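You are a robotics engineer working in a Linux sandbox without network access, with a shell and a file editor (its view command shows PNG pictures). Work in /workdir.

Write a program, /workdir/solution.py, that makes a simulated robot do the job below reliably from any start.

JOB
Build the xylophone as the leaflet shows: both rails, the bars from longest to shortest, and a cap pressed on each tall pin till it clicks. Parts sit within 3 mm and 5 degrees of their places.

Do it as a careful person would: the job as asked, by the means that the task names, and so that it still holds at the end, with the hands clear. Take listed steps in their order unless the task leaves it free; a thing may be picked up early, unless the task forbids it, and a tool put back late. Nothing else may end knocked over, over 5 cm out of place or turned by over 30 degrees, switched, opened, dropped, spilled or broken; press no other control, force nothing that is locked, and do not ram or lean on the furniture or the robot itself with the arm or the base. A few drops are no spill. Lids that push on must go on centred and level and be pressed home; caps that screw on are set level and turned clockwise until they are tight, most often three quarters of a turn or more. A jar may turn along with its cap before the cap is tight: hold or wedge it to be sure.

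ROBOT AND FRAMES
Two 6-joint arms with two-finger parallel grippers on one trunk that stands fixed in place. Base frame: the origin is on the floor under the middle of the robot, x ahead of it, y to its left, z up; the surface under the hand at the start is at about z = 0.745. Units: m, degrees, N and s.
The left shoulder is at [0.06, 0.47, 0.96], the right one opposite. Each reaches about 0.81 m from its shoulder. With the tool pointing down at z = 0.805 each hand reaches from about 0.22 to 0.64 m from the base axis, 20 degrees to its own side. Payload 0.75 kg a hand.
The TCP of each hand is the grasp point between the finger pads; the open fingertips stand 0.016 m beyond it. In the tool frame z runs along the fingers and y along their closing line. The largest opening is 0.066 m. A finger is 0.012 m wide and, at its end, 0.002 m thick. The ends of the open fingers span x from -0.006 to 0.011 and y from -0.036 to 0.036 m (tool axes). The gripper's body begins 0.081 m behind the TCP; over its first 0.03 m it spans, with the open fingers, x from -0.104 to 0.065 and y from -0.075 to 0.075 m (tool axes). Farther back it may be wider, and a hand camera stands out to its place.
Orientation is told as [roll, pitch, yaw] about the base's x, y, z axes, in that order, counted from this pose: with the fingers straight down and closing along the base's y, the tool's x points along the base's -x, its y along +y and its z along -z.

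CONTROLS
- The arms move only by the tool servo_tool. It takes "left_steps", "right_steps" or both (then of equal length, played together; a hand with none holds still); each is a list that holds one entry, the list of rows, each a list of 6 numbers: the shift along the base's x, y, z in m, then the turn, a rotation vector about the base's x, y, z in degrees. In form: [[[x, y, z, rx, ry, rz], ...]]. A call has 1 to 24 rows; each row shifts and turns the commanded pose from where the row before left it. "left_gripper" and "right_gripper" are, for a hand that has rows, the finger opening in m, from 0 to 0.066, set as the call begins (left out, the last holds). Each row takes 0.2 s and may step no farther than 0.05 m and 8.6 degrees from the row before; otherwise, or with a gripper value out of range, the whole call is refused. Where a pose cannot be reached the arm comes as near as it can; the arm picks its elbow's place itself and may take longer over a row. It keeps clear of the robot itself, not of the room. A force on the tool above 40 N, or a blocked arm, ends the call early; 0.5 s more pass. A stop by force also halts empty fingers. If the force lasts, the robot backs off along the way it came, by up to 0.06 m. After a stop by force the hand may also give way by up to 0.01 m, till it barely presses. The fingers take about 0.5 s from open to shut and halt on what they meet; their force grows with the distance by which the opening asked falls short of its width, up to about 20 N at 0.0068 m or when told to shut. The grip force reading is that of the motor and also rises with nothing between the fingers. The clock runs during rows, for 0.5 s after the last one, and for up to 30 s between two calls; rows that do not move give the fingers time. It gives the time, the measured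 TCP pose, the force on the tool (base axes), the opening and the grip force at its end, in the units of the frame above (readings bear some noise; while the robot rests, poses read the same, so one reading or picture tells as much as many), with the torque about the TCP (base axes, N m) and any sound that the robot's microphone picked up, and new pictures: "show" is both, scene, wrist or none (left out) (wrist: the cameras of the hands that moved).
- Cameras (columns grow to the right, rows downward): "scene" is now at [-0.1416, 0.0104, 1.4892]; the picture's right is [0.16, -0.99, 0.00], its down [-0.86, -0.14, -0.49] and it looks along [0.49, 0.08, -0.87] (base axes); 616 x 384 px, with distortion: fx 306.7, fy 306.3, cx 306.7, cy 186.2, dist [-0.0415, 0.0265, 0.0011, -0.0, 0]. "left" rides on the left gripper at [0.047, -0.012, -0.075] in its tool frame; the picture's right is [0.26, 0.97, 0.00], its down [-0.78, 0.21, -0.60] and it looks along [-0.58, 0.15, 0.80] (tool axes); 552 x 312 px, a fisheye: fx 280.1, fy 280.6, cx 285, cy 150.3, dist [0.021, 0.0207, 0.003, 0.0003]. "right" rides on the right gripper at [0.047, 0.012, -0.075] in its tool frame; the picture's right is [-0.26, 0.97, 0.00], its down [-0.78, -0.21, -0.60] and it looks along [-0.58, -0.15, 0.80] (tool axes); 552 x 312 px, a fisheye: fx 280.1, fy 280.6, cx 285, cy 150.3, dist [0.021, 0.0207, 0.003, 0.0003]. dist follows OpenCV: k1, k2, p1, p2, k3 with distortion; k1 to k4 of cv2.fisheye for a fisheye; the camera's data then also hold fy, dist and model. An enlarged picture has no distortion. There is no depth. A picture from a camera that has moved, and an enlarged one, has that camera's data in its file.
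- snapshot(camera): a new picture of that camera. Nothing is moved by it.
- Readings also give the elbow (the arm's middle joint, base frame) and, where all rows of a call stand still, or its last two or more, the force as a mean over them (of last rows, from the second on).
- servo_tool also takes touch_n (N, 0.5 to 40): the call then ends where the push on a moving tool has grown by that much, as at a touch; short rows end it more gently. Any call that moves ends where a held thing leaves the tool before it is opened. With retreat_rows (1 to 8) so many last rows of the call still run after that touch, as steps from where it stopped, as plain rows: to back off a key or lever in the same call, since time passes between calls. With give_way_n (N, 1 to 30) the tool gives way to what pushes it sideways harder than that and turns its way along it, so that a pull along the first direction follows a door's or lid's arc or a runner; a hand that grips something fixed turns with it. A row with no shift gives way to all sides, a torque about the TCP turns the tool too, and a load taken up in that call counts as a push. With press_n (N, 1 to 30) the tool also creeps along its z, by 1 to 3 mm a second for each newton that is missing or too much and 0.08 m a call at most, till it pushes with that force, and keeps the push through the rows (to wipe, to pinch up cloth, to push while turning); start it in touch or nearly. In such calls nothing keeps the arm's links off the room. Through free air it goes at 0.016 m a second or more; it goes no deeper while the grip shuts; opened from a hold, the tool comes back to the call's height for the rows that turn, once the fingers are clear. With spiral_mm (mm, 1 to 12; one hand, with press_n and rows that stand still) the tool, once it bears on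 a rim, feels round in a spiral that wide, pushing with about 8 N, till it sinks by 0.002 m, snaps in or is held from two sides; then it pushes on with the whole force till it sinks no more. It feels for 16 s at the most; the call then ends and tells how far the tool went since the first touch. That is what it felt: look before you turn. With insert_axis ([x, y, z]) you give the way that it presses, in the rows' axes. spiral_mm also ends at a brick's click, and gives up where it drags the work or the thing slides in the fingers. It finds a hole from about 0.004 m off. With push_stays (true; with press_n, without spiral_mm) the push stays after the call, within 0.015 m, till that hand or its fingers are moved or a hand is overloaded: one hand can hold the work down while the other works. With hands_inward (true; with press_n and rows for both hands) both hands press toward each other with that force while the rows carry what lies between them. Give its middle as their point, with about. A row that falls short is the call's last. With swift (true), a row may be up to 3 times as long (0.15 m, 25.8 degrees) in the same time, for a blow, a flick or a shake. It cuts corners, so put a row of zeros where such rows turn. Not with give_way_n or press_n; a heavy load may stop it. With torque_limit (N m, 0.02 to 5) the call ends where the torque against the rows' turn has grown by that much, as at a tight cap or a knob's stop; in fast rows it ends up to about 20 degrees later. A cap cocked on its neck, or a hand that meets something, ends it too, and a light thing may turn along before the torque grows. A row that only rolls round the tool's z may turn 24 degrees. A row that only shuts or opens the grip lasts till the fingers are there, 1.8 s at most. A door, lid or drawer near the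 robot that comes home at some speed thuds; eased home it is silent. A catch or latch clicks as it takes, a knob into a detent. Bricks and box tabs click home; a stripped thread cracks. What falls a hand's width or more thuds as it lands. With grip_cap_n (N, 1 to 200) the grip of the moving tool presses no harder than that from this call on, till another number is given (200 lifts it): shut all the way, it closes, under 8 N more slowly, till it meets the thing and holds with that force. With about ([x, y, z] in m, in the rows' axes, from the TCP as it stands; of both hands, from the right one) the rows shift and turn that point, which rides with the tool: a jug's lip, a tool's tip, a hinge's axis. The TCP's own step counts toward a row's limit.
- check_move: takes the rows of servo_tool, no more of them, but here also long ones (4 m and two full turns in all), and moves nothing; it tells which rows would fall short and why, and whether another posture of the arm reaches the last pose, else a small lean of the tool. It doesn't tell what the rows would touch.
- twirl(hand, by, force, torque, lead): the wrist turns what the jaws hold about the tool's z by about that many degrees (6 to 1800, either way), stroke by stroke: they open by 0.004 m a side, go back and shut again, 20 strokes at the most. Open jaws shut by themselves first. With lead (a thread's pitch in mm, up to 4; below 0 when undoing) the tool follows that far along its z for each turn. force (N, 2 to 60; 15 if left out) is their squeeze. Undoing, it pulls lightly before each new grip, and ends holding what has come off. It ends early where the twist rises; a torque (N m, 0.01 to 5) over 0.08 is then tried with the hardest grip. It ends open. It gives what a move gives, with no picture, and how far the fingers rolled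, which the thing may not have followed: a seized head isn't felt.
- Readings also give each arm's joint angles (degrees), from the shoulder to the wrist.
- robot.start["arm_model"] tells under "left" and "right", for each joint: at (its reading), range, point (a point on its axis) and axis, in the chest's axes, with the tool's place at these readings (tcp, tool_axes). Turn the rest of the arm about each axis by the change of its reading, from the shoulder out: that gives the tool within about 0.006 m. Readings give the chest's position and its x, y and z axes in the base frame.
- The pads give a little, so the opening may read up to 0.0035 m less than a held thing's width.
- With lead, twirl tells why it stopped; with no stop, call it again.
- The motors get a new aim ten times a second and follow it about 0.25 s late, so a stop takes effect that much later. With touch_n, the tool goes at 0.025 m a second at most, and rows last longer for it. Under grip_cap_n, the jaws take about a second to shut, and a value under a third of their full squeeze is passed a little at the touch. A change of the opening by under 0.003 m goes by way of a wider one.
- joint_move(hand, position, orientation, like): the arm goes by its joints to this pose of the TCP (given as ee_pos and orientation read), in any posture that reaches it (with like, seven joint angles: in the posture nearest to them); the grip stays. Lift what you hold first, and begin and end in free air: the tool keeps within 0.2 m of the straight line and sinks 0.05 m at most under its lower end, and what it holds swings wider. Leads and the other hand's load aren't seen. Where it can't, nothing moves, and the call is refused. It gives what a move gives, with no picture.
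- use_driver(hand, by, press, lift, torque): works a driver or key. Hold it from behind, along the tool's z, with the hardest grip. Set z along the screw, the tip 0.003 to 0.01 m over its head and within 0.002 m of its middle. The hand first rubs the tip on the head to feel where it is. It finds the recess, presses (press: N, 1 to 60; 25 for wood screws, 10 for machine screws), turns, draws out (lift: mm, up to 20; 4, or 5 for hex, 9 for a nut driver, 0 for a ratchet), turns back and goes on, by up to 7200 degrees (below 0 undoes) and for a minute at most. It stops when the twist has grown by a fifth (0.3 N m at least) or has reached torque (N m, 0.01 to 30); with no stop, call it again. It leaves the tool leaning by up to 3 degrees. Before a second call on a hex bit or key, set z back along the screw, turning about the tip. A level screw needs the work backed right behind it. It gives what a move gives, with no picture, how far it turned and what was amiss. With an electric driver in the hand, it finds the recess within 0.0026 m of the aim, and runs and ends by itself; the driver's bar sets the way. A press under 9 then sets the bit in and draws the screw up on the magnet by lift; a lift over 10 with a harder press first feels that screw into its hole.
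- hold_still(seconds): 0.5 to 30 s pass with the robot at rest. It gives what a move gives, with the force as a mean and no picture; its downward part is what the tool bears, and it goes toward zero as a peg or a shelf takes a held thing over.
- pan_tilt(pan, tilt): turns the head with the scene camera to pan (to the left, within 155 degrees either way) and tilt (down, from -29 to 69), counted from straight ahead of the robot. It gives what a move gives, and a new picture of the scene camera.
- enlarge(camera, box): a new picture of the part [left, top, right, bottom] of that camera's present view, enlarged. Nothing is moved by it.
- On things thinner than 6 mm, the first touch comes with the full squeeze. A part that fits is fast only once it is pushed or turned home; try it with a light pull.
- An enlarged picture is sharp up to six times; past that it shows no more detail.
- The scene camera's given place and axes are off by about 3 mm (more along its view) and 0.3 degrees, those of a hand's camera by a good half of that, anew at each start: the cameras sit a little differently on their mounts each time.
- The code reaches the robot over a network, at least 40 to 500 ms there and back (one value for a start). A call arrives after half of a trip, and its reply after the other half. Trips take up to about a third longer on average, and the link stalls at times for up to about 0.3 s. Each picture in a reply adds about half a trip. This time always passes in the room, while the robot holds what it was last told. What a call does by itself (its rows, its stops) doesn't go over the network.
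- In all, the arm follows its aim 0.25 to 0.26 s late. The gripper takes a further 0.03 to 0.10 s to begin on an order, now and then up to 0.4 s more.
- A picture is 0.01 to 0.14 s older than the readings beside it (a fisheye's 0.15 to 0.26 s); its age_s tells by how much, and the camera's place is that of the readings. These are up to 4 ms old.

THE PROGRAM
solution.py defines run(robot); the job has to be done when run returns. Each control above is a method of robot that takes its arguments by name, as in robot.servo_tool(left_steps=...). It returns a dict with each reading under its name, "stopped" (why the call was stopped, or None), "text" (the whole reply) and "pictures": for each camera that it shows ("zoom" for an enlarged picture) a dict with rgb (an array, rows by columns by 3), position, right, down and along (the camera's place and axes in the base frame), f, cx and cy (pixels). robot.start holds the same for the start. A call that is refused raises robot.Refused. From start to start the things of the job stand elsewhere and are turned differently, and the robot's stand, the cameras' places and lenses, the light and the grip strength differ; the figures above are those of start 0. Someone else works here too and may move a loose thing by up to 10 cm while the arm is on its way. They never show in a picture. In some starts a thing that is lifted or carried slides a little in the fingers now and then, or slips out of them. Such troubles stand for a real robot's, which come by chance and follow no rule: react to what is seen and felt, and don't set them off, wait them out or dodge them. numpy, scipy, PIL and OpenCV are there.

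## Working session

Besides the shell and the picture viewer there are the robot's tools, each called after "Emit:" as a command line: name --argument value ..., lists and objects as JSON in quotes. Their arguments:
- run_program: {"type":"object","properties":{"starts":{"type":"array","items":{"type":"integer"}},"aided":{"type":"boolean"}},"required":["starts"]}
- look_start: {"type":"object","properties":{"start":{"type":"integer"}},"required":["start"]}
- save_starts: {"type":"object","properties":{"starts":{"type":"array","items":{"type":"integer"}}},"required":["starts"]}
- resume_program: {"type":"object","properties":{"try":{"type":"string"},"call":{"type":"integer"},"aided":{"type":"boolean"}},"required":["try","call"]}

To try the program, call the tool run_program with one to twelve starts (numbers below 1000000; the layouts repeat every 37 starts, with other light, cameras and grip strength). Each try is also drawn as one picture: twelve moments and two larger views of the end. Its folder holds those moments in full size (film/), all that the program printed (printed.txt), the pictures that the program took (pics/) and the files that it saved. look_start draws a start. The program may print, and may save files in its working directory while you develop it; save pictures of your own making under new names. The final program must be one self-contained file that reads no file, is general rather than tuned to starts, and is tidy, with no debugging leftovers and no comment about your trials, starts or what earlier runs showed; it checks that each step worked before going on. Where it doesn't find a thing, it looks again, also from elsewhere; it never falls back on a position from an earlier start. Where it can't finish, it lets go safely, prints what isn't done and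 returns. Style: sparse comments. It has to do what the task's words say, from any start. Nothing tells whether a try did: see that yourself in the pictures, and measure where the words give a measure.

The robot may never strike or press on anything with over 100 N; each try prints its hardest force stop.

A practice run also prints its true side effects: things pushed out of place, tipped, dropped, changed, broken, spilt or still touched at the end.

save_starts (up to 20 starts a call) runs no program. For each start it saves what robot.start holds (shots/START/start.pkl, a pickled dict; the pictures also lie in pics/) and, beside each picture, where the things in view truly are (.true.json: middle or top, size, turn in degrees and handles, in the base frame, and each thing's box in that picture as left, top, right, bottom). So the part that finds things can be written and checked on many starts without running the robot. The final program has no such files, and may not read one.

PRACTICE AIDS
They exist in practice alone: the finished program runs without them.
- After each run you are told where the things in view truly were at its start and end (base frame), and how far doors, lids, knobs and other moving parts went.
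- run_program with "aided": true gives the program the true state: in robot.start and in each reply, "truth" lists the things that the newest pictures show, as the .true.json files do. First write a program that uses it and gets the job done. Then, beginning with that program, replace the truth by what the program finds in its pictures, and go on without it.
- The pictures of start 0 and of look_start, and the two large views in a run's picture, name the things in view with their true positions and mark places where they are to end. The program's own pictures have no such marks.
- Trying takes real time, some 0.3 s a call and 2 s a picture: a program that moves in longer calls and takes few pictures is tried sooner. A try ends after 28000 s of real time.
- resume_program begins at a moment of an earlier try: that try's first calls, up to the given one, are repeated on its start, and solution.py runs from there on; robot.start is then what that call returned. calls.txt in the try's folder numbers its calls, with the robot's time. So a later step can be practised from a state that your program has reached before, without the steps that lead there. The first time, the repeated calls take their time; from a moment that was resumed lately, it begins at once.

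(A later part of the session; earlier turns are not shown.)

Emit:
run_program --starts '[407,408,410,413,414,416,417,419,423,425,427,430]'

```text
start 407: the program ran to its end; ended at 2081 s after 1239 calls; force stops 0; side effects: none; picture: runs/043_start407/film.png
truly, at the start (base frame, m): xylophone base middle [0.535, -0.02, 0.772], turned -90.0 degrees; walnut pin rail middle [0.365, -0.02, 0.776], turned -90.0 degrees; maple pin rail middle [0.418, -0.02, 0.771], turned -90.0 degrees; longest padauk bar middle [0.62, 0.287, 0.762], turned 65.0 degrees; second padauk bar middle [0.481, 0.276, 0.762], turned -90.0 degrees; third padauk bar middle [0.538, 0.273, 0.762], turned -90.0 degrees; fourth padauk bar middle [0.424, 0.269, 0.762], turned -90.0 degrees; fifth padauk bar middle [0.573, -0.36, 0.762], turned 79.0 degrees; sixth padauk bar middle [0.393, -0.408, 0.762], turned -12.0 degrees; seventh padauk bar middle [0.667, -0.332, 0.758], turned 122.0 degrees; shortest padauk bar middle [0.481, -0.294, 0.762], turned -90.0 degrees; pin cap middle [0.36, 0.184, 0.763], turned -157.0 degrees; pin cap middle [0.306, 0.03, 0.763], turned 110.0 degrees; pin cap middle [0.319, 0.14, 0.763], turned 66.0 degrees; pin cap middle [0.421, 0.389, 0.752], turned -180.0 degrees; pin cap middle [0.326, -0.05, 0.763], turned -55.0 degrees
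truly, at the end (base frame, m): xylophone base middle [0.533, -0.021, 0.772], turned -91.0 degrees; walnut pin rail middle [0.491, -0.021, 0.794], turned -88.0 degrees; maple pin rail middle [0.574, -0.022, 0.789], turned -93.0 degrees; longest padauk bar middle [0.534, 0.126, 0.8], turned -1.0 degrees; second padauk bar middle [0.533, 0.084, 0.8], turned -1.0 degrees; third padauk bar middle [0.533, 0.042, 0.8], turned 179.0 degrees; fourth padauk bar middle [0.532, 0.0, 0.8], turned 0.0 degrees; fifth padauk bar middle [0.532, -0.042, 0.8], turned 0.0 degrees; sixth padauk bar middle [0.531, -0.084, 0.8], turned -179.0 degrees; seventh padauk bar middle [0.531, -0.126, 0.8], turned -180.0 degrees; shortest padauk bar middle [0.531, -0.168, 0.8], turned 0.0 degrees; pin cap middle [0.487, 0.084, 0.813], turned 153.0 degrees; pin cap middle [0.49, 0.0, 0.813], turned 150.0 degrees; pin cap middle [0.504, 0.064, 0.781], turned 2.0 degrees; pin cap middle [0.486, 0.126, 0.813], turned 123.0 degrees; pin cap middle [0.494, -0.084, 0.813], turned 87.0 degrees
Looking again: test drop
Looking again: a cap is not where it was
Looking again: test drop
Looking again: a cap is not where it was
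Looking again: test drop
Looking again: the next part is not found or not in reach
Looking again: a cap is not where it was
Looking again: a cap is not where it was
Looking again: the next part is not found or not in reach
Looking again: the next part is not found or not in reach
Looking again: a cap is not where it was
Looking again: a cap is not where it was
Looking again: the next part is not found or not in reach
Looking again: the next part is not found or not in reach
Looking again: a cap is not where it was
Looking again: the next part is not found or not in reach
Not fitted: 1 of the caps

start 408: the program ran to its end; ended at 2613 s after 1391 calls; force stops 1, the hardest at 40 N; side effects: none; picture: runs/043_start408/film.png
truly, at the start (base frame, m): xylophone base middle [0.585, 0.13, 0.772], turned -90.0 degrees; walnut pin rail middle [0.419, 0.101, 0.776], turned -86.0 degrees; maple pin rail middle [0.324, 0.131, 0.754], turned -89.0 degrees; longest padauk bar middle [0.665, 0.426, 0.762], turned 77.0 degrees; second padauk bar middle [0.531, 0.426, 0.762], turned -90.0 degrees; third padauk bar middle [0.588, 0.423, 0.762], turned -90.0 degrees; fourth padauk bar middle [0.44, 0.542, 0.76], turned 122.0 degrees; fifth padauk bar middle [0.599, -0.173, 0.762], turned 97.0 degrees; sixth padauk bar middle [0.474, -0.152, 0.762], turned -90.0 degrees; seventh padauk bar middle [0.652, -0.169, 0.762], turned -94.0 degrees; shortest padauk bar middle [0.531, -0.144, 0.762], turned -90.0 degrees; pin cap middle [0.718, 0.224, 0.752], turned 91.0 degrees; pin cap middle [0.433, 0.309, 0.763], turned 11.0 degrees; pin cap middle [0.367, 0.529, 0.763], turned 28.0 degrees; pin cap middle [0.527, 0.549, 0.752], turned 84.0 degrees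; pin cap middle [0.515, -0.291, 0.752], turned 47.0 degrees
truly, at the end (base frame, m): xylophone base middle [0.564, 0.134, 0.772], turned -85.0 degrees; walnut pin rail middle [0.523, 0.13, 0.794], turned -82.0 degrees; maple pin rail middle [0.605, 0.138, 0.789], turned -88.0 degrees; longest padauk bar middle [0.55, 0.28, 0.8], turned -175.0 degrees; second padauk bar middle [0.554, 0.239, 0.8], turned 4.0 degrees; third padauk bar middle [0.558, 0.196, 0.8], turned -175.0 degrees; fourth padauk bar middle [0.562, 0.155, 0.8], turned 5.0 degrees; fifth padauk bar middle [0.566, 0.113, 0.8], turned 5.0 degrees; sixth padauk bar middle [0.569, 0.072, 0.8], turned -175.0 degrees; seventh padauk bar middle [0.573, 0.03, 0.8], turned -175.0 degrees; shortest padauk bar middle [0.577, -0.012, 0.8], turned -175.0 degrees; pin cap middle [0.514, 0.193, 0.813], turned 136.0 degrees; pin cap middle [0.51, 0.212, 0.799], turned 29.0 degrees; pin cap middle [0.508, 0.234, 0.813], turned -17.0 degrees; pin cap middle [0.502, 0.276, 0.813], turned -4.0 degrees; pin cap middle [0.52, 0.151, 0.813], turned 25.0 degrees
Looking again: the base is not where it was
Looking again: test drop
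Looking again: test drop
Looking again: test drop
Looking again: the next part is not found or not in reach
Looking again: the next part is not found or not in reach
Looking again: the next part is not found or not in reach
Looking again: the next part is not found or not in reach
Looking again: the next part is not found or not in reach
Looking again: the next part is not found or not in reach
Looking again: the next part is not found or not in reach
Looking again: the next part is not found or not in reach
Looking again: the next part is not found or not in reach
Looking again: the next part is not found or not in reach
Not fitted: 2 of the caps

start 410: the program ran to its end; ended at 1005 s after 590 calls; force stops 0; side effects: none; picture: runs/043_start410/film.png
truly, at the start (base frame, m): xylophone base middle [0.592, 0.022, 0.772], turned -91.0 degrees; walnut pin rail middle [0.422, 0.025, 0.776], turned -91.0 degrees; maple pin rail middle [0.475, 0.024, 0.771], turned -91.0 degrees; longest padauk bar middle [0.378, 0.38, 0.762], turned -109.0 degrees; second padauk bar middle [0.543, 0.32, 0.762], turned -91.0 degrees; third padauk bar middle [0.598, 0.363, 0.762], turned 88.0 degrees; fourth padauk bar middle [0.485, 0.313, 0.762], turned -91.0 degrees; fifth padauk bar middle [0.376, -0.354, 0.762], turned 104.0 degrees; sixth padauk bar middle [0.585, -0.388, 0.759], turned -11.0 degrees; seventh padauk bar middle [0.717, -0.258, 0.759], turned 17.0 degrees; shortest padauk bar middle [0.523, -0.271, 0.762], turned 118.0 degrees; pin cap middle [0.339, -0.045, 0.752], turned 1.0 degrees; pin cap middle [0.506, 0.414, 0.763], turned 164.0 degrees; pin cap middle [0.699, 0.284, 0.763], turned 27.0 degrees; pin cap middle [0.376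, 0.112, 0.763], turned 21.0 degrees; pin cap middle [0.445, -0.256, 0.763], turned 97.0 degrees
truly, at the end (base frame, m): xylophone base middle [0.572, 0.028, 0.772], turned -86.0 degrees; walnut pin rail middle [0.53, 0.025, 0.794], turned -83.0 degrees; maple pin rail middle [0.613, 0.032, 0.789], turned 92.0 degrees; longest padauk bar middle [0.56, 0.175, 0.8], turned -176.0 degrees; second padauk bar middle [0.563, 0.133, 0.8], turned 5.0 degrees; third padauk bar middle [0.566, 0.092, 0.8], turned 5.0 degrees; fourth padauk bar middle [0.57, 0.049, 0.8], turned 4.0 degrees; fifth padauk bar middle [0.573, 0.008, 0.8], turned 5.0 degrees; sixth padauk bar middle [0.577, -0.034, 0.8], turned 4.0 degrees; seventh padauk bar middle [0.58, -0.076, 0.8], turned 5.0 degrees; shortest padauk bar middle [0.583, -0.118, 0.8], turned 5.0 degrees; pin cap middle [0.339, -0.045, 0.752], turned 1.0 degrees; pin cap middle [0.699, 0.284, 0.763], turned 27.0 degrees; pin cap middle [0.376, 0.112, 0.763], turned 21.0 degrees; pin cap middle [0.445, -0.256, 0.763], turned 97.0 degrees; pin cap middle [0.565, -0.174, 0.763], turned -14.0 degrees
Looking again: test drop
Not fitted: 8 of the caps

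start 413: the program ran to its end; ended at 2705 s after 1515 calls; force stops 0; side effects: none; picture: runs/043_start413/film.png
truly, at the start (base frame, m): xylophone base middle [0.534, 0.004, 0.772], turned -92.0 degrees; walnut pin rail middle [0.364, 0.01, 0.776], turned -92.0 degrees; maple pin rail middle [0.417, 0.008, 0.771], turned -92.0 degrees; longest padauk bar middle [0.604, 0.302, 0.762], turned -92.0 degrees; second padauk bar middle [0.49, 0.302, 0.762], turned -92.0 degrees; third padauk bar middle [0.549, 0.36, 0.762], turned -93.0 degrees; fourth padauk bar middle [0.433, 0.296, 0.762], turned -92.0 degrees; fifth padauk bar middle [0.536, -0.297, 0.762], turned 158.0 degrees; sixth padauk bar middle [0.296, -0.33, 0.762], turned -79.0 degrees; seventh padauk bar middle [0.65, -0.318, 0.756], turned -100.0 degrees; shortest padauk bar middle [0.465, -0.402, 0.758], turned -2.0 degrees; pin cap middle [0.289, 0.074, 0.752], turned 90.0 degrees; pin cap middle [0.405, 0.445, 0.752], turned -98.0 degrees; pin cap middle [0.332, 0.365, 0.763], turned 147.0 degrees; pin cap middle [0.315, 0.034, 0.763], turned -70.0 degrees; pin cap middle [0.282, -0.195, 0.752], turned -4.0 degrees
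truly, at the end (base frame, m): xylophone base middle [0.536, 0.006, 0.772], turned -92.0 degrees; walnut pin rail middle [0.494, 0.007, 0.794], turned -89.0 degrees; maple pin rail middle [0.577, 0.005, 0.789], turned -95.0 degrees; longest padauk bar middle [0.54, 0.153, 0.8], turned -2.0 degrees; second padauk bar middle [0.539, 0.111, 0.8], turned 178.0 degrees; third padauk bar middle [0.538, 0.069, 0.8], turned 177.0 degrees; fourth padauk bar middle [0.536, 0.027, 0.8], turned -3.0 degrees; fifth padauk bar middle [0.535, -0.015, 0.8], turned 179.0 degrees; sixth padauk bar middle [0.534, -0.058, 0.8], turned -2.0 degrees; seventh padauk bar middle [0.533, -0.099, 0.8], turned -2.0 degrees; shortest padauk bar middle [0.531, -0.141, 0.8], turned 178.0 degrees; pin cap middle [0.493, 0.071, 0.813], turned -117.0 degrees; pin cap middle [0.492, 0.155, 0.813], turned -128.0 degrees; pin cap middle [0.492, 0.113, 0.813], turned 85.0 degrees; pin cap middle [0.495, 0.007, 0.799], turned 174.0 degrees; pin cap middle [0.498, -0.037, 0.799], turned 74.0 degrees
Looking again: test drop
Looking again: test drop
Looking again: a cap is not where it was
Looking again: test drop
Looking again: a cap is not where it was
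Looking again: a cap is not where it was
Looking again: the next part is not found or not in reach
Looking again: a cap is not where it was
Looking again: the next part is not found or not in reach
Looking again: a cap is not where it was
Looking again: the next part is not found or not in reach
Looking again: a cap is not where it was
Looking again: the next part is not found or not in reach
Not fitted: 3 of the caps

start 414: the program ran to its end; ended at 2142 s after 1248 calls; force stops 0; side effects: none; picture: runs/043_start414/film.png
truly, at the start (base frame, m): xylophone base middle [0.531, 0.005, 0.772], turned -89.0 degrees; walnut pin rail middle [0.361, 0.001, 0.776], turned -89.0 degrees; maple pin rail middle [0.414, 0.002, 0.771], turned -89.0 degrees; longest padauk bar middle [0.56, 0.252, 0.762], turned 4.0 degrees; second padauk bar middle [0.489, 0.381, 0.762], turned -75.0 degrees; third padauk bar middle [0.355, 0.404, 0.762], turned -100.0 degrees; fourth padauk bar middle [0.413, 0.291, 0.762], turned -89.0 degrees; fifth padauk bar middle [0.535, -0.336, 0.762], turned -91.0 degrees; sixth padauk bar middle [0.426, -0.28, 0.762], turned -89.0 degrees; seventh padauk bar middle [0.597, -0.272, 0.762], turned -89.0 degrees; shortest padauk bar middle [0.294, -0.314, 0.757], turned -89.0 degrees; pin cap middle [0.625, 0.074, 0.763], turned -36.0 degrees; pin cap middle [0.314, -0.036, 0.763], turned 32.0 degrees; pin cap middle [0.29, 0.449, 0.752], turned -42.0 degrees; pin cap middle [0.278, 0.34, 0.752], turned -21.0 degrees; pin cap middle [0.484, -0.361, 0.763], turned -96.0 degrees
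truly, at the end (base frame, m): xylophone base middle [0.547, -0.035, 0.772], turned -91.0 degrees; walnut pin rail middle [0.505, -0.034, 0.794], turned -88.0 degrees; maple pin rail middle [0.588, -0.036, 0.789], turned -93.0 degrees; longest padauk bar middle [0.547, 0.112, 0.8], turned 0.0 degrees; second padauk bar middle [0.548, 0.07, 0.8], turned -1.0 degrees; third padauk bar middle [0.547, 0.028, 0.8], turned 180.0 degrees; fourth padauk bar middle [0.546, -0.014, 0.8], turned 179.0 degrees; fifth padauk bar middle [0.546, -0.055, 0.8], turned 179.0 degrees; sixth padauk bar middle [0.545, -0.097, 0.8], turned 179.0 degrees; seventh padauk bar middle [0.545, -0.139, 0.8], turned 179.0 degrees; shortest padauk bar middle [0.544, -0.181, 0.8], turned -1.0 degrees; pin cap middle [0.503, 0.029, 0.813], turned 22.0 degrees; pin cap middle [0.506, -0.055, 0.813], turned 84.0 degrees; pin cap middle [0.507, -0.097, 0.813], turned 16.0 degrees; pin cap middle [0.501, 0.071, 0.813], turned 149.0 degrees; pin cap middle [0.509, -0.139, 0.813], turned -147.0 degrees
Looking again: test drop
Looking again: bar 7 is not where it was
Looking again: test drop
Looking again: the base is not where it was
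Looking again: test drop
Looking again: the part slipped out of the fingers
The xylophone is built.

start 416: the program ran to its end; ended at 3521 s after 1980 calls; force stops 0; side effects: none; picture: runs/043_start416/film.png
truly, at the start (base frame, m): xylophone base middle [0.535, 0.03, 0.772], turned -90.0 degrees; walnut pin rail middle [0.325, 0.014, 0.776], turned 80.0 degrees; maple pin rail middle [0.418, 0.03, 0.771], turned -90.0 degrees; longest padauk bar middle [0.595, 0.33, 0.762], turned -90.0 degrees; second padauk bar middle [0.328, 0.398, 0.762], turned -88.0 degrees; third padauk bar middle [0.521, 0.371, 0.762], turned -79.0 degrees; fourth padauk bar middle [0.424, 0.319, 0.762], turned -90.0 degrees; fifth padauk bar middle [0.538, -0.255, 0.762], turned -90.0 degrees; sixth padauk bar middle [0.408, -0.402, 0.751], turned 174.0 degrees; seventh padauk bar middle [0.651, -0.278, 0.76], turned 134.0 degrees; shortest padauk bar middle [0.481, -0.244, 0.762], turned -90.0 degrees; pin cap middle [0.386, 0.138, 0.763], turned 2.0 degrees; pin cap middle [0.484, 0.24, 0.763], turned -4.0 degrees; pin cap middle [0.383, 0.412, 0.763], turned -20.0 degrees; pin cap middle [0.408, -0.345, 0.763], turned 62.0 degrees; pin cap middle [0.515, -0.364, 0.763], turned 123.0 degrees
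truly, at the end (base frame, m): xylophone base middle [0.534, 0.031, 0.772], turned -89.0 degrees; walnut pin rail middle [0.493, 0.031, 0.794], turned 93.0 degrees; maple pin rail middle [0.575, 0.031, 0.789], turned -92.0 degrees; longest padauk bar middle [0.532, 0.178, 0.8], turned 0.0 degrees; second padauk bar middle [0.532, 0.136, 0.8], turned 0.0 degrees; third padauk bar middle [0.533, 0.095, 0.8], turned 0.0 degrees; fourth padauk bar middle [0.534, 0.052, 0.8], turned 0.0 degrees; fifth padauk bar middle [0.534, 0.01, 0.8], turned 180.0 degrees; sixth padauk bar middle [0.534, -0.033, 0.8], turned 0.0 degrees; seventh padauk bar middle [0.535, -0.074, 0.8], turned -179.0 degrees; shortest padauk bar middle [0.535, -0.116, 0.8], turned 180.0 degrees; pin cap middle [0.489, 0.094, 0.813], turned -28.0 degrees; pin cap middle [0.516, 0.057, 0.781], turned 107.0 degrees; pin cap middle [0.484, 0.178, 0.813], turned -30.0 degrees; pin cap middle [0.486, 0.136, 0.813], turned -41.0 degrees; pin cap middle [0.501, -0.116, 0.813], turned 13.0 degrees
Looking again: the fingers are stopped on their way down
Looking again: test drop
Looking again: test drop
Looking again: test drop
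Looking again: a cap is not where it was
Looking again: a cap is not where it was
Looking again: a cap is not where it was
Looking again: the next part is not found or not in reach
Looking again: a cap is not where it was
Looking again: the next part is not found or not in reach
Looking again: the next part is not found or not in reach
Looking again: the next part is not found or not in reach
Looking again: the next part is not found or not in reach
Looking again: the next part is not found or not in reach
Looking again: the next part is not found or not in reach
Looking again: the next part is not found or not in reach
Looking again: the next part is not found or not in reach
Looking again: the next part is not found or not in reach
Looking again: the next part is not found or not in reach
Looking again: the next part is not found or not in reach
Looking again: the next part is not found or not in reach
Not fitted: 2 of the caps

start 417: the program ran to its end; ended at 2749 s after 1391 calls; force stops 1, the hardest at 40 N; side effects: none; picture: runs/043_start417/film.png
truly, at the start (base frame, m): xylophone base middle [0.523, 0.063, 0.772], turned -90.0 degrees; walnut pin rail middle [0.289, 0.191, 0.776], turned 90.0 degrees; maple pin rail middle [0.406, 0.062, 0.771], turned -90.0 degrees; longest padauk bar middle [0.582, 0.363, 0.762], turned -90.0 degrees; second padauk bar middle [0.468, 0.359, 0.762], turned -90.0 degrees; third padauk bar middle [0.528, 0.406, 0.762], turned -83.0 degrees; fourth padauk bar middle [0.387, 0.378, 0.762], turned 119.0 degrees; fifth padauk bar middle [0.526, -0.223, 0.762], turned -90.0 degrees; sixth padauk bar middle [0.292, -0.112, 0.762], turned -79.0 degrees; seventh padauk bar middle [0.588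, -0.246, 0.762], turned 109.0 degrees; shortest padauk bar middle [0.469, -0.212, 0.762], turned -90.0 degrees; pin cap middle [0.362, 0.113, 0.763], turned 60.0 degrees; pin cap middle [0.396, 0.503, 0.752], turned -75.0 degrees; pin cap middle [0.663, 0.437, 0.752], turned 23.0 degrees; pin cap middle [0.325, 0.209, 0.763], turned 115.0 degrees; pin cap middle [0.307, -0.345, 0.752], turned 1.0 degrees
truly, at the end (base frame, m): xylophone base middle [0.522, 0.063, 0.772], turned -90.0 degrees; walnut pin rail middle [0.481, 0.062, 0.794], turned -87.0 degrees; maple pin rail middle [0.564, 0.063, 0.789], turned -92.0 degrees; longest padauk bar middle [0.521, 0.21, 0.8], turned 0.0 degrees; second padauk bar middle [0.521, 0.167, 0.8], turned 0.0 degrees; third padauk bar middle [0.521, 0.125, 0.8], turned 0.0 degrees; fourth padauk bar middle [0.521, 0.083, 0.8], turned 0.0 degrees; fifth padauk bar middle [0.522, 0.041, 0.8], turned 0.0 degrees; sixth padauk bar middle [0.522, -0.001, 0.8], turned -179.0 degrees; seventh padauk bar middle [0.522, -0.042, 0.8], turned 1.0 degrees; shortest padauk bar middle [0.522, -0.084, 0.8], turned -180.0 degrees; pin cap middle [0.477, 0.125, 0.813], turned -65.0 degrees; pin cap middle [0.473, 0.209, 0.813], turned -123.0 degrees; pin cap middle [0.491, 0.191, 0.781], turned 7.0 degrees; pin cap middle [0.475, 0.167, 0.813], turned 114.0 degrees; pin cap middle [0.479, 0.083, 0.813], turned 105.0 degrees
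Looking again: test drop
Looking again: test drop
Looking again: bar 2 has slid in the fingers too far for the arm's reach
Looking again: test drop
Looking again: the next part is not found or not in reach
Looking again: the next part is not found or not in reach
Looking again: a cap is not where it was
Looking again: the next part is not found or not in reach
Looking again: the next part is not found or not in reach
Looking again: a cap is not where it was
Looking again: the next part is not found or not in reach
Looking again: the next part is not found or not in reach
Looking again: a cap is not where it was
Looking again: the next part is not found or not in reach
Looking again: a cap is not where it was
Not fitted: 1 of the caps

start 419: the program ran to its end; ended at 878 s after 563 calls; force stops 0; side effects: none; picture: runs/043_start419/film.png
truly, at the start (base frame, m): xylophone base middle [0.522, 0.011, 0.772], turned -91.0 degrees; walnut pin rail middle [0.352, 0.014, 0.776], turned -91.0 degrees; maple pin rail middle [0.405, 0.013, 0.771], turned -91.0 degrees; longest padauk bar middle [0.587, 0.31, 0.762], turned -91.0 degrees; second padauk bar middle [0.473, 0.308, 0.762], turned -91.0 degrees; third padauk bar middle [0.53, 0.304, 0.762], turned -91.0 degrees; fourth padauk bar middle [0.416, 0.302, 0.762], turned -91.0 degrees; fifth padauk bar middle [0.52, -0.274, 0.762], turned -91.0 degrees; sixth padauk bar middle [0.406, -0.268, 0.762], turned -91.0 degrees; seventh padauk bar middle [0.626, -0.27, 0.761], turned 134.0 degrees; shortest padauk bar middle [0.462, -0.339, 0.762], turned 88.0 degrees; pin cap middle [0.296, 0.178, 0.763], turned -135.0 degrees; pin cap middle [0.562, 0.421, 0.752], turned -57.0 degrees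; pin cap middle [0.313, 0.05, 0.763], turned -54.0 degrees; pin cap middle [0.33, 0.347, 0.763], turned -44.0 degrees; pin cap middle [0.46, -0.206, 0.763], turned -93.0 degrees
truly, at the end (base frame, m): xylophone base middle [0.522, 0.011, 0.772], turned -91.0 degrees; walnut pin rail middle [0.48, 0.012, 0.794], turned -88.0 degrees; maple pin rail middle [0.563, 0.011, 0.789], turned -94.0 degrees; longest padauk bar middle [0.524, 0.159, 0.8], turned -1.0 degrees; second padauk bar middle [0.524, 0.117, 0.8], turned -1.0 degrees; third padauk bar middle [0.523, 0.074, 0.8], turned -1.0 degrees; fourth padauk bar middle [0.522, 0.033, 0.8], turned -2.0 degrees; fifth padauk bar middle [0.522, -0.009, 0.8], turned 179.0 degrees; sixth padauk bar middle [0.521, -0.051, 0.8], turned 179.0 degrees; seventh padauk bar middle [0.52, -0.093, 0.8], turned 179.0 degrees; shortest padauk bar middle [0.52, -0.135, 0.8], turned -1.0 degrees; pin cap middle [0.296, 0.178, 0.763], turned -135.0 degrees; pin cap middle [0.562, 0.421, 0.752], turned -57.0 degrees; pin cap middle [0.313, 0.05, 0.763], turned -54.0 degrees; pin cap middle [0.33, 0.347, 0.763], turned -44.0 degrees; pin cap middle [0.46, -0.206, 0.763], turned -93.0 degrees
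Looking again: the fingers are stopped on their way down
Looking again: test drop
Not fitted: 8 of the caps

start 423: the program ran to its end; ended at 968 s after 630 calls; force stops 0; side effects: none; picture: runs/043_start423/film.png
truly, at the start (base frame, m): xylophone base middle [0.535, 0.003, 0.772], turned -90.0 degrees; walnut pin rail middle [0.365, 0.004, 0.776], turned -90.0 degrees; maple pin rail middle [0.418, 0.003, 0.771], turned -90.0 degrees; longest padauk bar middle [0.346, 0.383, 0.762], turned 87.0 degrees; second padauk bar middle [0.483, 0.299, 0.762], turned -90.0 degrees; third padauk bar middle [0.599, 0.411, 0.76], turned -165.0 degrees; fourth padauk bar middle [0.426, 0.292, 0.762], turned -90.0 degrees; fifth padauk bar middle [0.537, -0.282, 0.762], turned -90.0 degrees; sixth padauk bar middle [0.291, -0.274, 0.759], turned -86.0 degrees; seventh padauk bar middle [0.637, -0.31, 0.762], turned -55.0 degrees; shortest padauk bar middle [0.48, -0.271, 0.762], turned -90.0 degrees; pin cap middle [0.639, 0.205, 0.763], turned -149.0 degrees; pin cap middle [0.609, 0.279, 0.763], turned 36.0 degrees; pin cap middle [0.265, 0.36, 0.752], turned -93.0 degrees; pin cap middle [0.414, 0.4, 0.763], turned -25.0 degrees; pin cap middle [0.317, 0.004, 0.763], turned 162.0 degrees
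truly, at the end (base frame, m): xylophone base middle [0.534, 0.001, 0.772], turned -90.0 degrees; walnut pin rail middle [0.493, 0.001, 0.794], turned -88.0 degrees; maple pin rail middle [0.575, 0.001, 0.789], turned -93.0 degrees; longest padauk bar middle [0.535, 0.148, 0.8], turned -1.0 degrees; second padauk bar middle [0.535, 0.106, 0.8], turned 179.0 degrees; third padauk bar middle [0.534, 0.063, 0.8], turned 0.0 degrees; fourth padauk bar middle [0.534, 0.022, 0.8], turned 180.0 degrees; fifth padauk bar middle [0.533, -0.02, 0.8], turned -180.0 degrees; sixth padauk bar middle [0.533, -0.062, 0.8], turned 0.0 degrees; seventh padauk bar middle [0.533, -0.104, 0.8], turned -1.0 degrees; shortest padauk bar middle [0.533, -0.145, 0.8], turned 180.0 degrees; pin cap middle [0.319, 0.062, 0.763], turned -89.0 degrees; pin cap middle [0.609, 0.278, 0.763], turned 36.0 degrees; pin cap middle [0.265, 0.36, 0.752], turned -93.0 degrees; pin cap middle [0.317, 0.004, 0.763], turned 162.0 degrees; pin cap middle [0.289, -0.378, 0.752], turned -100.0 degrees
Looking again: the part slipped out of the fingers
Looking again: the part slipped out of the fingers
Looking again: test drop
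Not fitted: 8 of the caps

start 425: the program ran to its end; ended at 1069 s after 810 calls; force stops 0; side effects: none; picture: runs/043_start425/film.png
truly, at the start (base frame, m): xylophone base middle [0.531, -0.032, 0.772], turned -88.0 degrees; walnut pin rail middle [0.361, -0.038, 0.776], turned -88.0 degrees; maple pin rail middle [0.414, -0.036, 0.771], turned -88.0 degrees; longest padauk bar middle [0.581, 0.27, 0.762], turned -88.0 degrees; second padauk bar middle [0.467, 0.262, 0.762], turned -88.0 degrees; third padauk bar middle [0.524, 0.261, 0.762], turned -88.0 degrees; fourth padauk bar middle [0.41, 0.253, 0.762], turned -88.0 degrees; fifth padauk bar middle [0.544, -0.317, 0.762], turned -88.0 degrees; sixth padauk bar middle [0.404, -0.415, 0.762], turned -12.0 degrees; seventh padauk bar middle [0.614, -0.349, 0.762], turned 115.0 degrees; shortest padauk bar middle [0.447, -0.287, 0.762], turned -152.0 degrees; pin cap middle [0.321, 0.101, 0.763], turned -98.0 degrees; pin cap middle [0.312, -0.046, 0.763], turned -87.0 degrees; pin cap middle [0.278, 0.17, 0.752], turned -45.0 degrees; pin cap middle [0.417, 0.408, 0.752], turned -5.0 degrees; pin cap middle [0.603, -0.242, 0.763], turned 72.0 degrees
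truly, at the end (base frame, m): xylophone base middle [0.531, -0.032, 0.772], turned -88.0 degrees; walnut pin rail middle [0.489, -0.033, 0.794], turned -85.0 degrees; maple pin rail middle [0.572, -0.03, 0.789], turned -91.0 degrees; longest padauk bar middle [0.526, 0.115, 0.8], turned 2.0 degrees; second padauk bar middle [0.527, 0.073, 0.8], turned -178.0 degrees; third padauk bar middle [0.529, 0.031, 0.8], turned -178.0 degrees; fourth padauk bar middle [0.53, -0.011, 0.8], turned 2.0 degrees; fifth padauk bar middle [0.532, -0.052, 0.8], turned -178.0 degrees; sixth padauk bar middle [0.533, -0.094, 0.8], turned -177.0 degrees; seventh padauk bar middle [0.534, -0.136, 0.8], turned -177.0 degrees; shortest padauk bar middle [0.536, -0.179, 0.8], turned 3.0 degrees; pin cap middle [0.48, 0.071, 0.813], turned -145.0 degrees; pin cap middle [0.488, -0.012, 0.813], turned -31.0 degrees; pin cap middle [0.491, -0.054, 0.813], turned -82.0 degrees; pin cap middle [0.477, 0.113, 0.813], turned -31.0 degrees; pin cap middle [0.484, 0.03, 0.813], turned 104.0 degrees
Looking again: test drop
Looking again: test drop
Looking again: test drop
The xylophone is built.

start 427: the program ran to its end; ended at 2703 s after 1449 calls; force stops 0; side effects: none; picture: runs/043_start427/film.png
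truly, at the start (base frame, m): xylophone base middle [0.537, 0.068, 0.772], turned -90.0 degrees; walnut pin rail middle [0.367, 0.068, 0.776], turned -90.0 degrees; maple pin rail middle [0.42, 0.068, 0.771], turned -90.0 degrees; longest padauk bar middle [0.631, 0.436, 0.762], turned -94.0 degrees; second padauk bar middle [0.484, 0.364, 0.762], turned -90.0 degrees; third padauk bar middle [0.541, 0.36, 0.762], turned -90.0 degrees; fourth padauk bar middle [0.426, 0.43, 0.762], turned -97.0 degrees; fifth padauk bar middle [0.308, -0.261, 0.762], turned 107.0 degrees; sixth padauk bar middle [0.475, -0.334, 0.762], turned 24.0 degrees; seventh padauk bar middle [0.642, -0.266, 0.762], turned 36.0 degrees; shortest padauk bar middle [0.513, -0.197, 0.762], turned -103.0 degrees; pin cap middle [0.269, 0.091, 0.752], turned -91.0 degrees; pin cap middle [0.286, 0.34, 0.752], turned -2.0 degrees; pin cap middle [0.347, 0.496, 0.752], turned 131.0 degrees; pin cap middle [0.328, 0.382, 0.763], turned -112.0 degrees; pin cap middle [0.635, -0.044, 0.763], turned 106.0 degrees
truly, at the end (base frame, m): xylophone base middle [0.536, 0.069, 0.772], turned -90.0 degrees; walnut pin rail middle [0.494, 0.069, 0.794], turned -88.0 degrees; maple pin rail middle [0.577, 0.069, 0.789], turned -93.0 degrees; longest padauk bar middle [0.536, 0.216, 0.8], turned -180.0 degrees; second padauk bar middle [0.536, 0.174, 0.8], turned 0.0 degrees; third padauk bar middle [0.536, 0.132, 0.8], turned 180.0 degrees; fourth padauk bar middle [0.536, 0.09, 0.8], turned 180.0 degrees; fifth padauk bar middle [0.535, 0.048, 0.8], turned 0.0 degrees; sixth padauk bar middle [0.535, 0.006, 0.8], turned 179.0 degrees; seventh padauk bar middle [0.536, -0.035, 0.8], turned 0.0 degrees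; shortest padauk bar middle [0.535, -0.078, 0.8], turned -179.0 degrees; pin cap middle [0.49, 0.174, 0.813], turned -101.0 degrees; pin cap middle [0.492, 0.132, 0.813], turned -98.0 degrees; pin cap middle [0.488, 0.216, 0.813], turned 157.0 degrees; pin cap middle [0.491, 0.152, 0.799], turned -173.0 degrees; pin cap middle [0.494, 0.09, 0.813], turned -6.0 degrees
Looking again: the fingers are stopped on their way down
Looking again: test drop
Looking again: test drop
Looking again: a cap does not click onto its pin
Looking again: test drop
Looking again: the next part is not found or not in reach
Looking again: the next part is not found or not in reach
Looking again: the next part is not found or not in reach
Looking again: the next part is not found or not in reach
Looking again: a cap is not where it was
Looking again: a cap is not where it was
Looking again: the next part is not found or not in reach
Looking again: the next part is not found or not in reach
Looking again: the next part is not found or not in reach
Looking again: the next part is not found or not in reach
Not fitted: 2 of the caps

start 430: the program ran to its end; ended at 990 s after 711 calls; force stops 0; side effects: none; picture: runs/043_start430/film.png
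truly, at the start (base frame, m): xylophone base middle [0.535, -0.02, 0.772], turned -90.0 degrees; walnut pin rail middle [0.365, -0.02, 0.776], turned -90.0 degrees; maple pin rail middle [0.418, -0.02, 0.771], turned -90.0 degrees; longest padauk bar middle [0.61, 0.33, 0.762], turned 93.0 degrees; second padauk bar middle [0.481, 0.276, 0.762], turned -90.0 degrees; third padauk bar middle [0.538, 0.273, 0.762], turned -90.0 degrees; fourth padauk bar middle [0.424, 0.269, 0.762], turned -90.0 degrees; fifth padauk bar middle [0.308, -0.28, 0.762], turned -92.0 degrees; sixth padauk bar middle [0.424, -0.302, 0.762], turned -90.0 degrees; seventh padauk bar middle [0.625, -0.331, 0.762], turned 95.0 degrees; shortest padauk bar middle [0.461, -0.453, 0.751], turned -3.0 degrees; pin cap middle [0.33, 0.071, 0.763], turned 110.0 degrees; pin cap middle [0.379, 0.168, 0.763], turned -132.0 degrees; pin cap middle [0.347, 0.172, 0.763], turned 164.0 degrees; pin cap middle [0.636, -0.153, 0.763], turned -142.0 degrees; pin cap middle [0.353, -0.432, 0.752], turned -123.0 degrees
truly, at the end (base frame, m): xylophone base middle [0.534, -0.02, 0.772], turned -90.0 degrees; walnut pin rail middle [0.492, -0.02, 0.794], turned -88.0 degrees; maple pin rail middle [0.575, -0.02, 0.789], turned -93.0 degrees; longest padauk bar middle [0.535, 0.127, 0.8], turned 179.0 degrees; second padauk bar middle [0.534, 0.085, 0.8], turned 0.0 degrees; third padauk bar middle [0.534, 0.043, 0.8], turned 0.0 degrees; fourth padauk bar middle [0.533, 0.001, 0.8], turned 0.0 degrees; fifth padauk bar middle [0.534, -0.041, 0.8], turned 180.0 degrees; sixth padauk bar middle [0.533, -0.083, 0.8], turned -180.0 degrees; seventh padauk bar middle [0.42, -0.079, 0.762], turned 90.0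 degrees; shortest padauk bar middle [0.381, -0.017, 0.762], turned -90.0 degrees; pin cap middle [0.33, 0.071, 0.763], turned 110.0 degrees; pin cap middle [0.379, 0.168, 0.763], turned -132.0 degrees; pin cap middle [0.347, 0.172, 0.763], turned 164.0 degrees; pin cap middle [0.321, -0.019, 0.763], turned -52.0 degrees; pin cap middle [0.517, -0.133, 0.781], turned -161.0 degrees
Looking again: test drop
Looking again: the fingers are stopped on their way down
Not fitted: bar 7, bar 8, 8 of the caps
```

```bash
cd /workdir && for s in 410 419 423 430; do echo == $s; grep -nE 'DROP|UNCOVER|MOVE|TROUBLE|survey |sight |FAILED|DONE' runs/043_start$s/log.txt | awk '/DROP/{p=1} p' | cut -c1-170 | head -24; done
```

```text
== 410
489:DROP 8 [563.5 -134.8 821.7]
490:TROUBLE test drop
500:survey 8 loose; 8 caps []
502:MOVE a cap right from 0.568,-0.169,0.756 t0 to seat u-2 z10 l30 c0 gap26 call403 t724
506:sight a cap 1.00 51 0.50 bla:1.00 [-6.3 2.8 6.5 38.3 81.5 -0.0]
507:  pic 108 sight a cap
517:survey 8 loose; 8 caps []
519:MOVE a cap right from 0.568,-0.169,0.756 t0 to seat u-2 z10 l30 c0 gap26 call417 t744
523:sight a cap 1.00 51 0.53 bla:1.00 [-6.4 2.6 6.5 38.1 81.5 -0.0]
524:  pic 110 sight a cap
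534:survey 8 loose; 8 caps []
536:MOVE a cap right from 0.568,-0.169,0.756 t0 to seat u-2 z10 l30 c0 gap26 call431 t764
540:sight a cap 0.96 49 0.48 bla:0.96 [-6.6 2.5 6.5 36.3 82.3 0.0]
541:  pic 112 sight a cap
551:survey 8 loose; 8 caps []
553:MOVE a cap right from 0.568,-0.169,0.756 t0 to seat u-2 z10 l30 c0 gap26 call445 t784
557:sight a cap 1.00 51 0.47 bla:1.00 [-6.7 2.5 6.5 36.6 82.2 0.0]
558:  pic 114 sight a cap
568:survey 8 loose; 8 caps []
570:MOVE a cap right from 0.568,-0.169,0.756 t0 to seat u-2 z10 l30 c0 gap26 call459 t804
574:sight a cap 1.00 51 0.48 bla:1.00 [-6.6 2.7 6.5 38.2 81.5 0.0]
575:  pic 116 sight a cap
585:survey 8 loose; 8 caps []
587:MOVE a cap right from 0.568,-0.169,0.756 t0 to seat u-2 z10 l30 c0 gap26 call473 t824
== 419
467:DROP 8 [504.7 -138.4 822.1]
468:TROUBLE test drop
478:survey 8 loose; 8 caps []
480:MOVE a cap right from 0.509,-0.139,0.806 t0 to seat u-2 z10 l30 c0 gap26 call392 t636
484:sight a cap 0.92 44 0.15 bla:0.92 [-3.6 0.0 13.2 180.0 -1.2 0.0]
485:  pic 103 sight a cap
495:survey 8 loose; 8 caps []
497:MOVE a cap right from 0.509,-0.139,0.806 t0 to seat u-2 z10 l30 c0 gap26 call407 t656
501:sight a cap 0.94 45 0.17 bla:0.94 [-3.1 0.5 13.2 169.5 -60.5 0.0]
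502:  pic 105 sight a cap
512:survey 8 loose; 8 caps []
514:MOVE a cap right from 0.509,-0.139,0.806 t0 to seat u-2 z10 l30 c0 gap26 call422 t677
518:sight a cap 0.94 45 0.17 bla:0.94 [-3.1 0.4 13.2 -177.2 31.4 0.0]
519:  pic 107 sight a cap
529:survey 8 loose; 8 caps []
531:MOVE a cap right from 0.509,-0.139,0.806 t0 to seat u-2 z10 l30 c0 gap26 call437 t697
535:sight a cap 0.94 45 0.15 bla:0.94 [-2.9 0.4 13.2 -171.7 -54.0 0.0]
536:  pic 109 sight a cap
546:survey 8 loose; 8 caps []
548:MOVE a cap right from 0.509,-0.139,0.806 t0 to seat u-2 z10 l30 c0 gap26 call452 t717
552:sight a cap 0.92 44 0.15 bla:0.92 [-3.1 0.5 13.2 -172.8 50.3 0.0]
553:  pic 111 sight a cap
563:survey 8 loose; 8 caps []
565:MOVE a cap right from 0.509,-0.139,0.806 t0 to seat u-2 z10 l30 c0 gap26 call467 t738
== 423
519:DROP 8 [522.7 -159.5 821.2]
520:TROUBLE test drop
530:survey 8 loose; 8 caps []
532:MOVE a cap right from 0.519,-0.187,0.756 t0 to 0.38,0.00,90 u-5 z9 l42 c4 gap26 call443 t712
536:sight a cap 0.96 50 0.40 bla:0.96 [-7.2 0.7 6.5 3.6 89.9 0.0]
537:  pic 110 sight a cap
547:survey 8 loose; 8 caps []
549:MOVE a cap right from 0.519,-0.187,0.756 t0 to 0.38,0.00,90 u-5 z9 l42 c4 gap26 call457 t730
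553:sight a cap 0.96 50 0.41 bla:0.96 [-7.1 1.5 6.5 3.2 89.9 0.0]
554:  pic 112 sight a cap
564:survey 8 loose; 8 caps []
566:MOVE a cap right from 0.519,-0.187,0.756 t0 to 0.38,0.00,90 u-5 z9 l42 c4 gap26 call471 t747
570:sight a cap 0.98 51 0.43 bla:0.98 [-6.8 1.2 6.5 3.0 89.9 0.0]
571:  pic 114 sight a cap
581:survey 8 loose; 8 caps []
583:MOVE a cap right from 0.519,-0.187,0.756 t0 to 0.38,0.00,90 u-5 z9 l42 c4 gap26 call485 t766
587:sight a cap 0.98 51 0.42 bla:0.98 [-6.7 1.2 6.5 2.8 90.0 -0.0]
588:  pic 116 sight a cap
598:survey 8 loose; 8 caps []
600:MOVE a cap right from 0.519,-0.187,0.756 t0 to 0.38,0.00,90 u-5 z9 l42 c4 gap26 call499 t784
604:sight a cap 0.98 51 0.44 bla:0.98 [-6.9 1.1 6.5 2.7 90.0 0.0]
605:  pic 118 sight a cap
615:survey 8 loose; 8 caps []
617:MOVE a cap right from 0.519,-0.187,0.756 t0 to 0.38,0.00,90 u-5 z9 l42 c4 gap26 call513 t803
== 430
465:DROP 8 [515.4 -145.0 820.8]
466:TROUBLE test drop
476:survey 7 loose; 7 caps []
478:UNCOVER bar 8 [514.6 -144.7 830.3]
479:MOVE bar 8 right from 0.532,-0.160,0.794 t0 to 0.38,-0.01,90 u50 z9 l25 c3 gap38 call398 t588
482:sight bar 8 0.84 97 0.35 hol:0.46 red:0.93 [0.4 -1.2 0.6 0.6 -0.9 0.1]
483:  pic 103 sight bar 8
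486:TROUBLE the fingers are stopped on their way down
495:survey 8 loose; 7 caps []
497:UNCOVER bar 8 [514.6 -144.7 830.3]
498:MOVE bar 8 right from 0.532,-0.159,0.795 t1 to 0.38,-0.01,90 u8 z9 l25 c4 gap38 call420 t614
501:sight bar 8 0.94 116 0.38 hol:0.67 red:1.00 [0.5 -0.5 -1.4 -2.1 -0.3 0.2]
502:  pic 105 sight bar 8
520:survey 8 loose; 7 caps []
522:UNCOVER bar 7 [514.6 -144.7 830.3]
523:MOVE bar 7 right from 0.534,-0.118,0.794 t0 to 0.42,-0.07,90 u0 z9 l30 c4 gap38 call451 t658
526:sight bar 7 0.85 66 0.45 hol:0.54 red:0.98 [-0.1 1.2 -0.5 0.6 0.0 -0.1]
527:  pic 108 sight bar 7
545:survey 10 loose; 8 caps []
547:MOVE a cap right from 0.519,-0.125,0.774 t0 to 0.32,-0.07,-90 u-0 z10 l6 c4 gap26 call480 t700
551:sight a cap 0.68 38 0.26 bla:0.68 [1.5 -0.3 13.2 157.1 -87.9 0.0]
552:  pic 111 sight a cap
561:survey 10 loose; 8 caps []
563:MOVE a cap right from 0.519,-0.125,0.774 t0 to 0.32,-0.07,-90 u-0 z10 l6 c4 gap26 call496 t719
```

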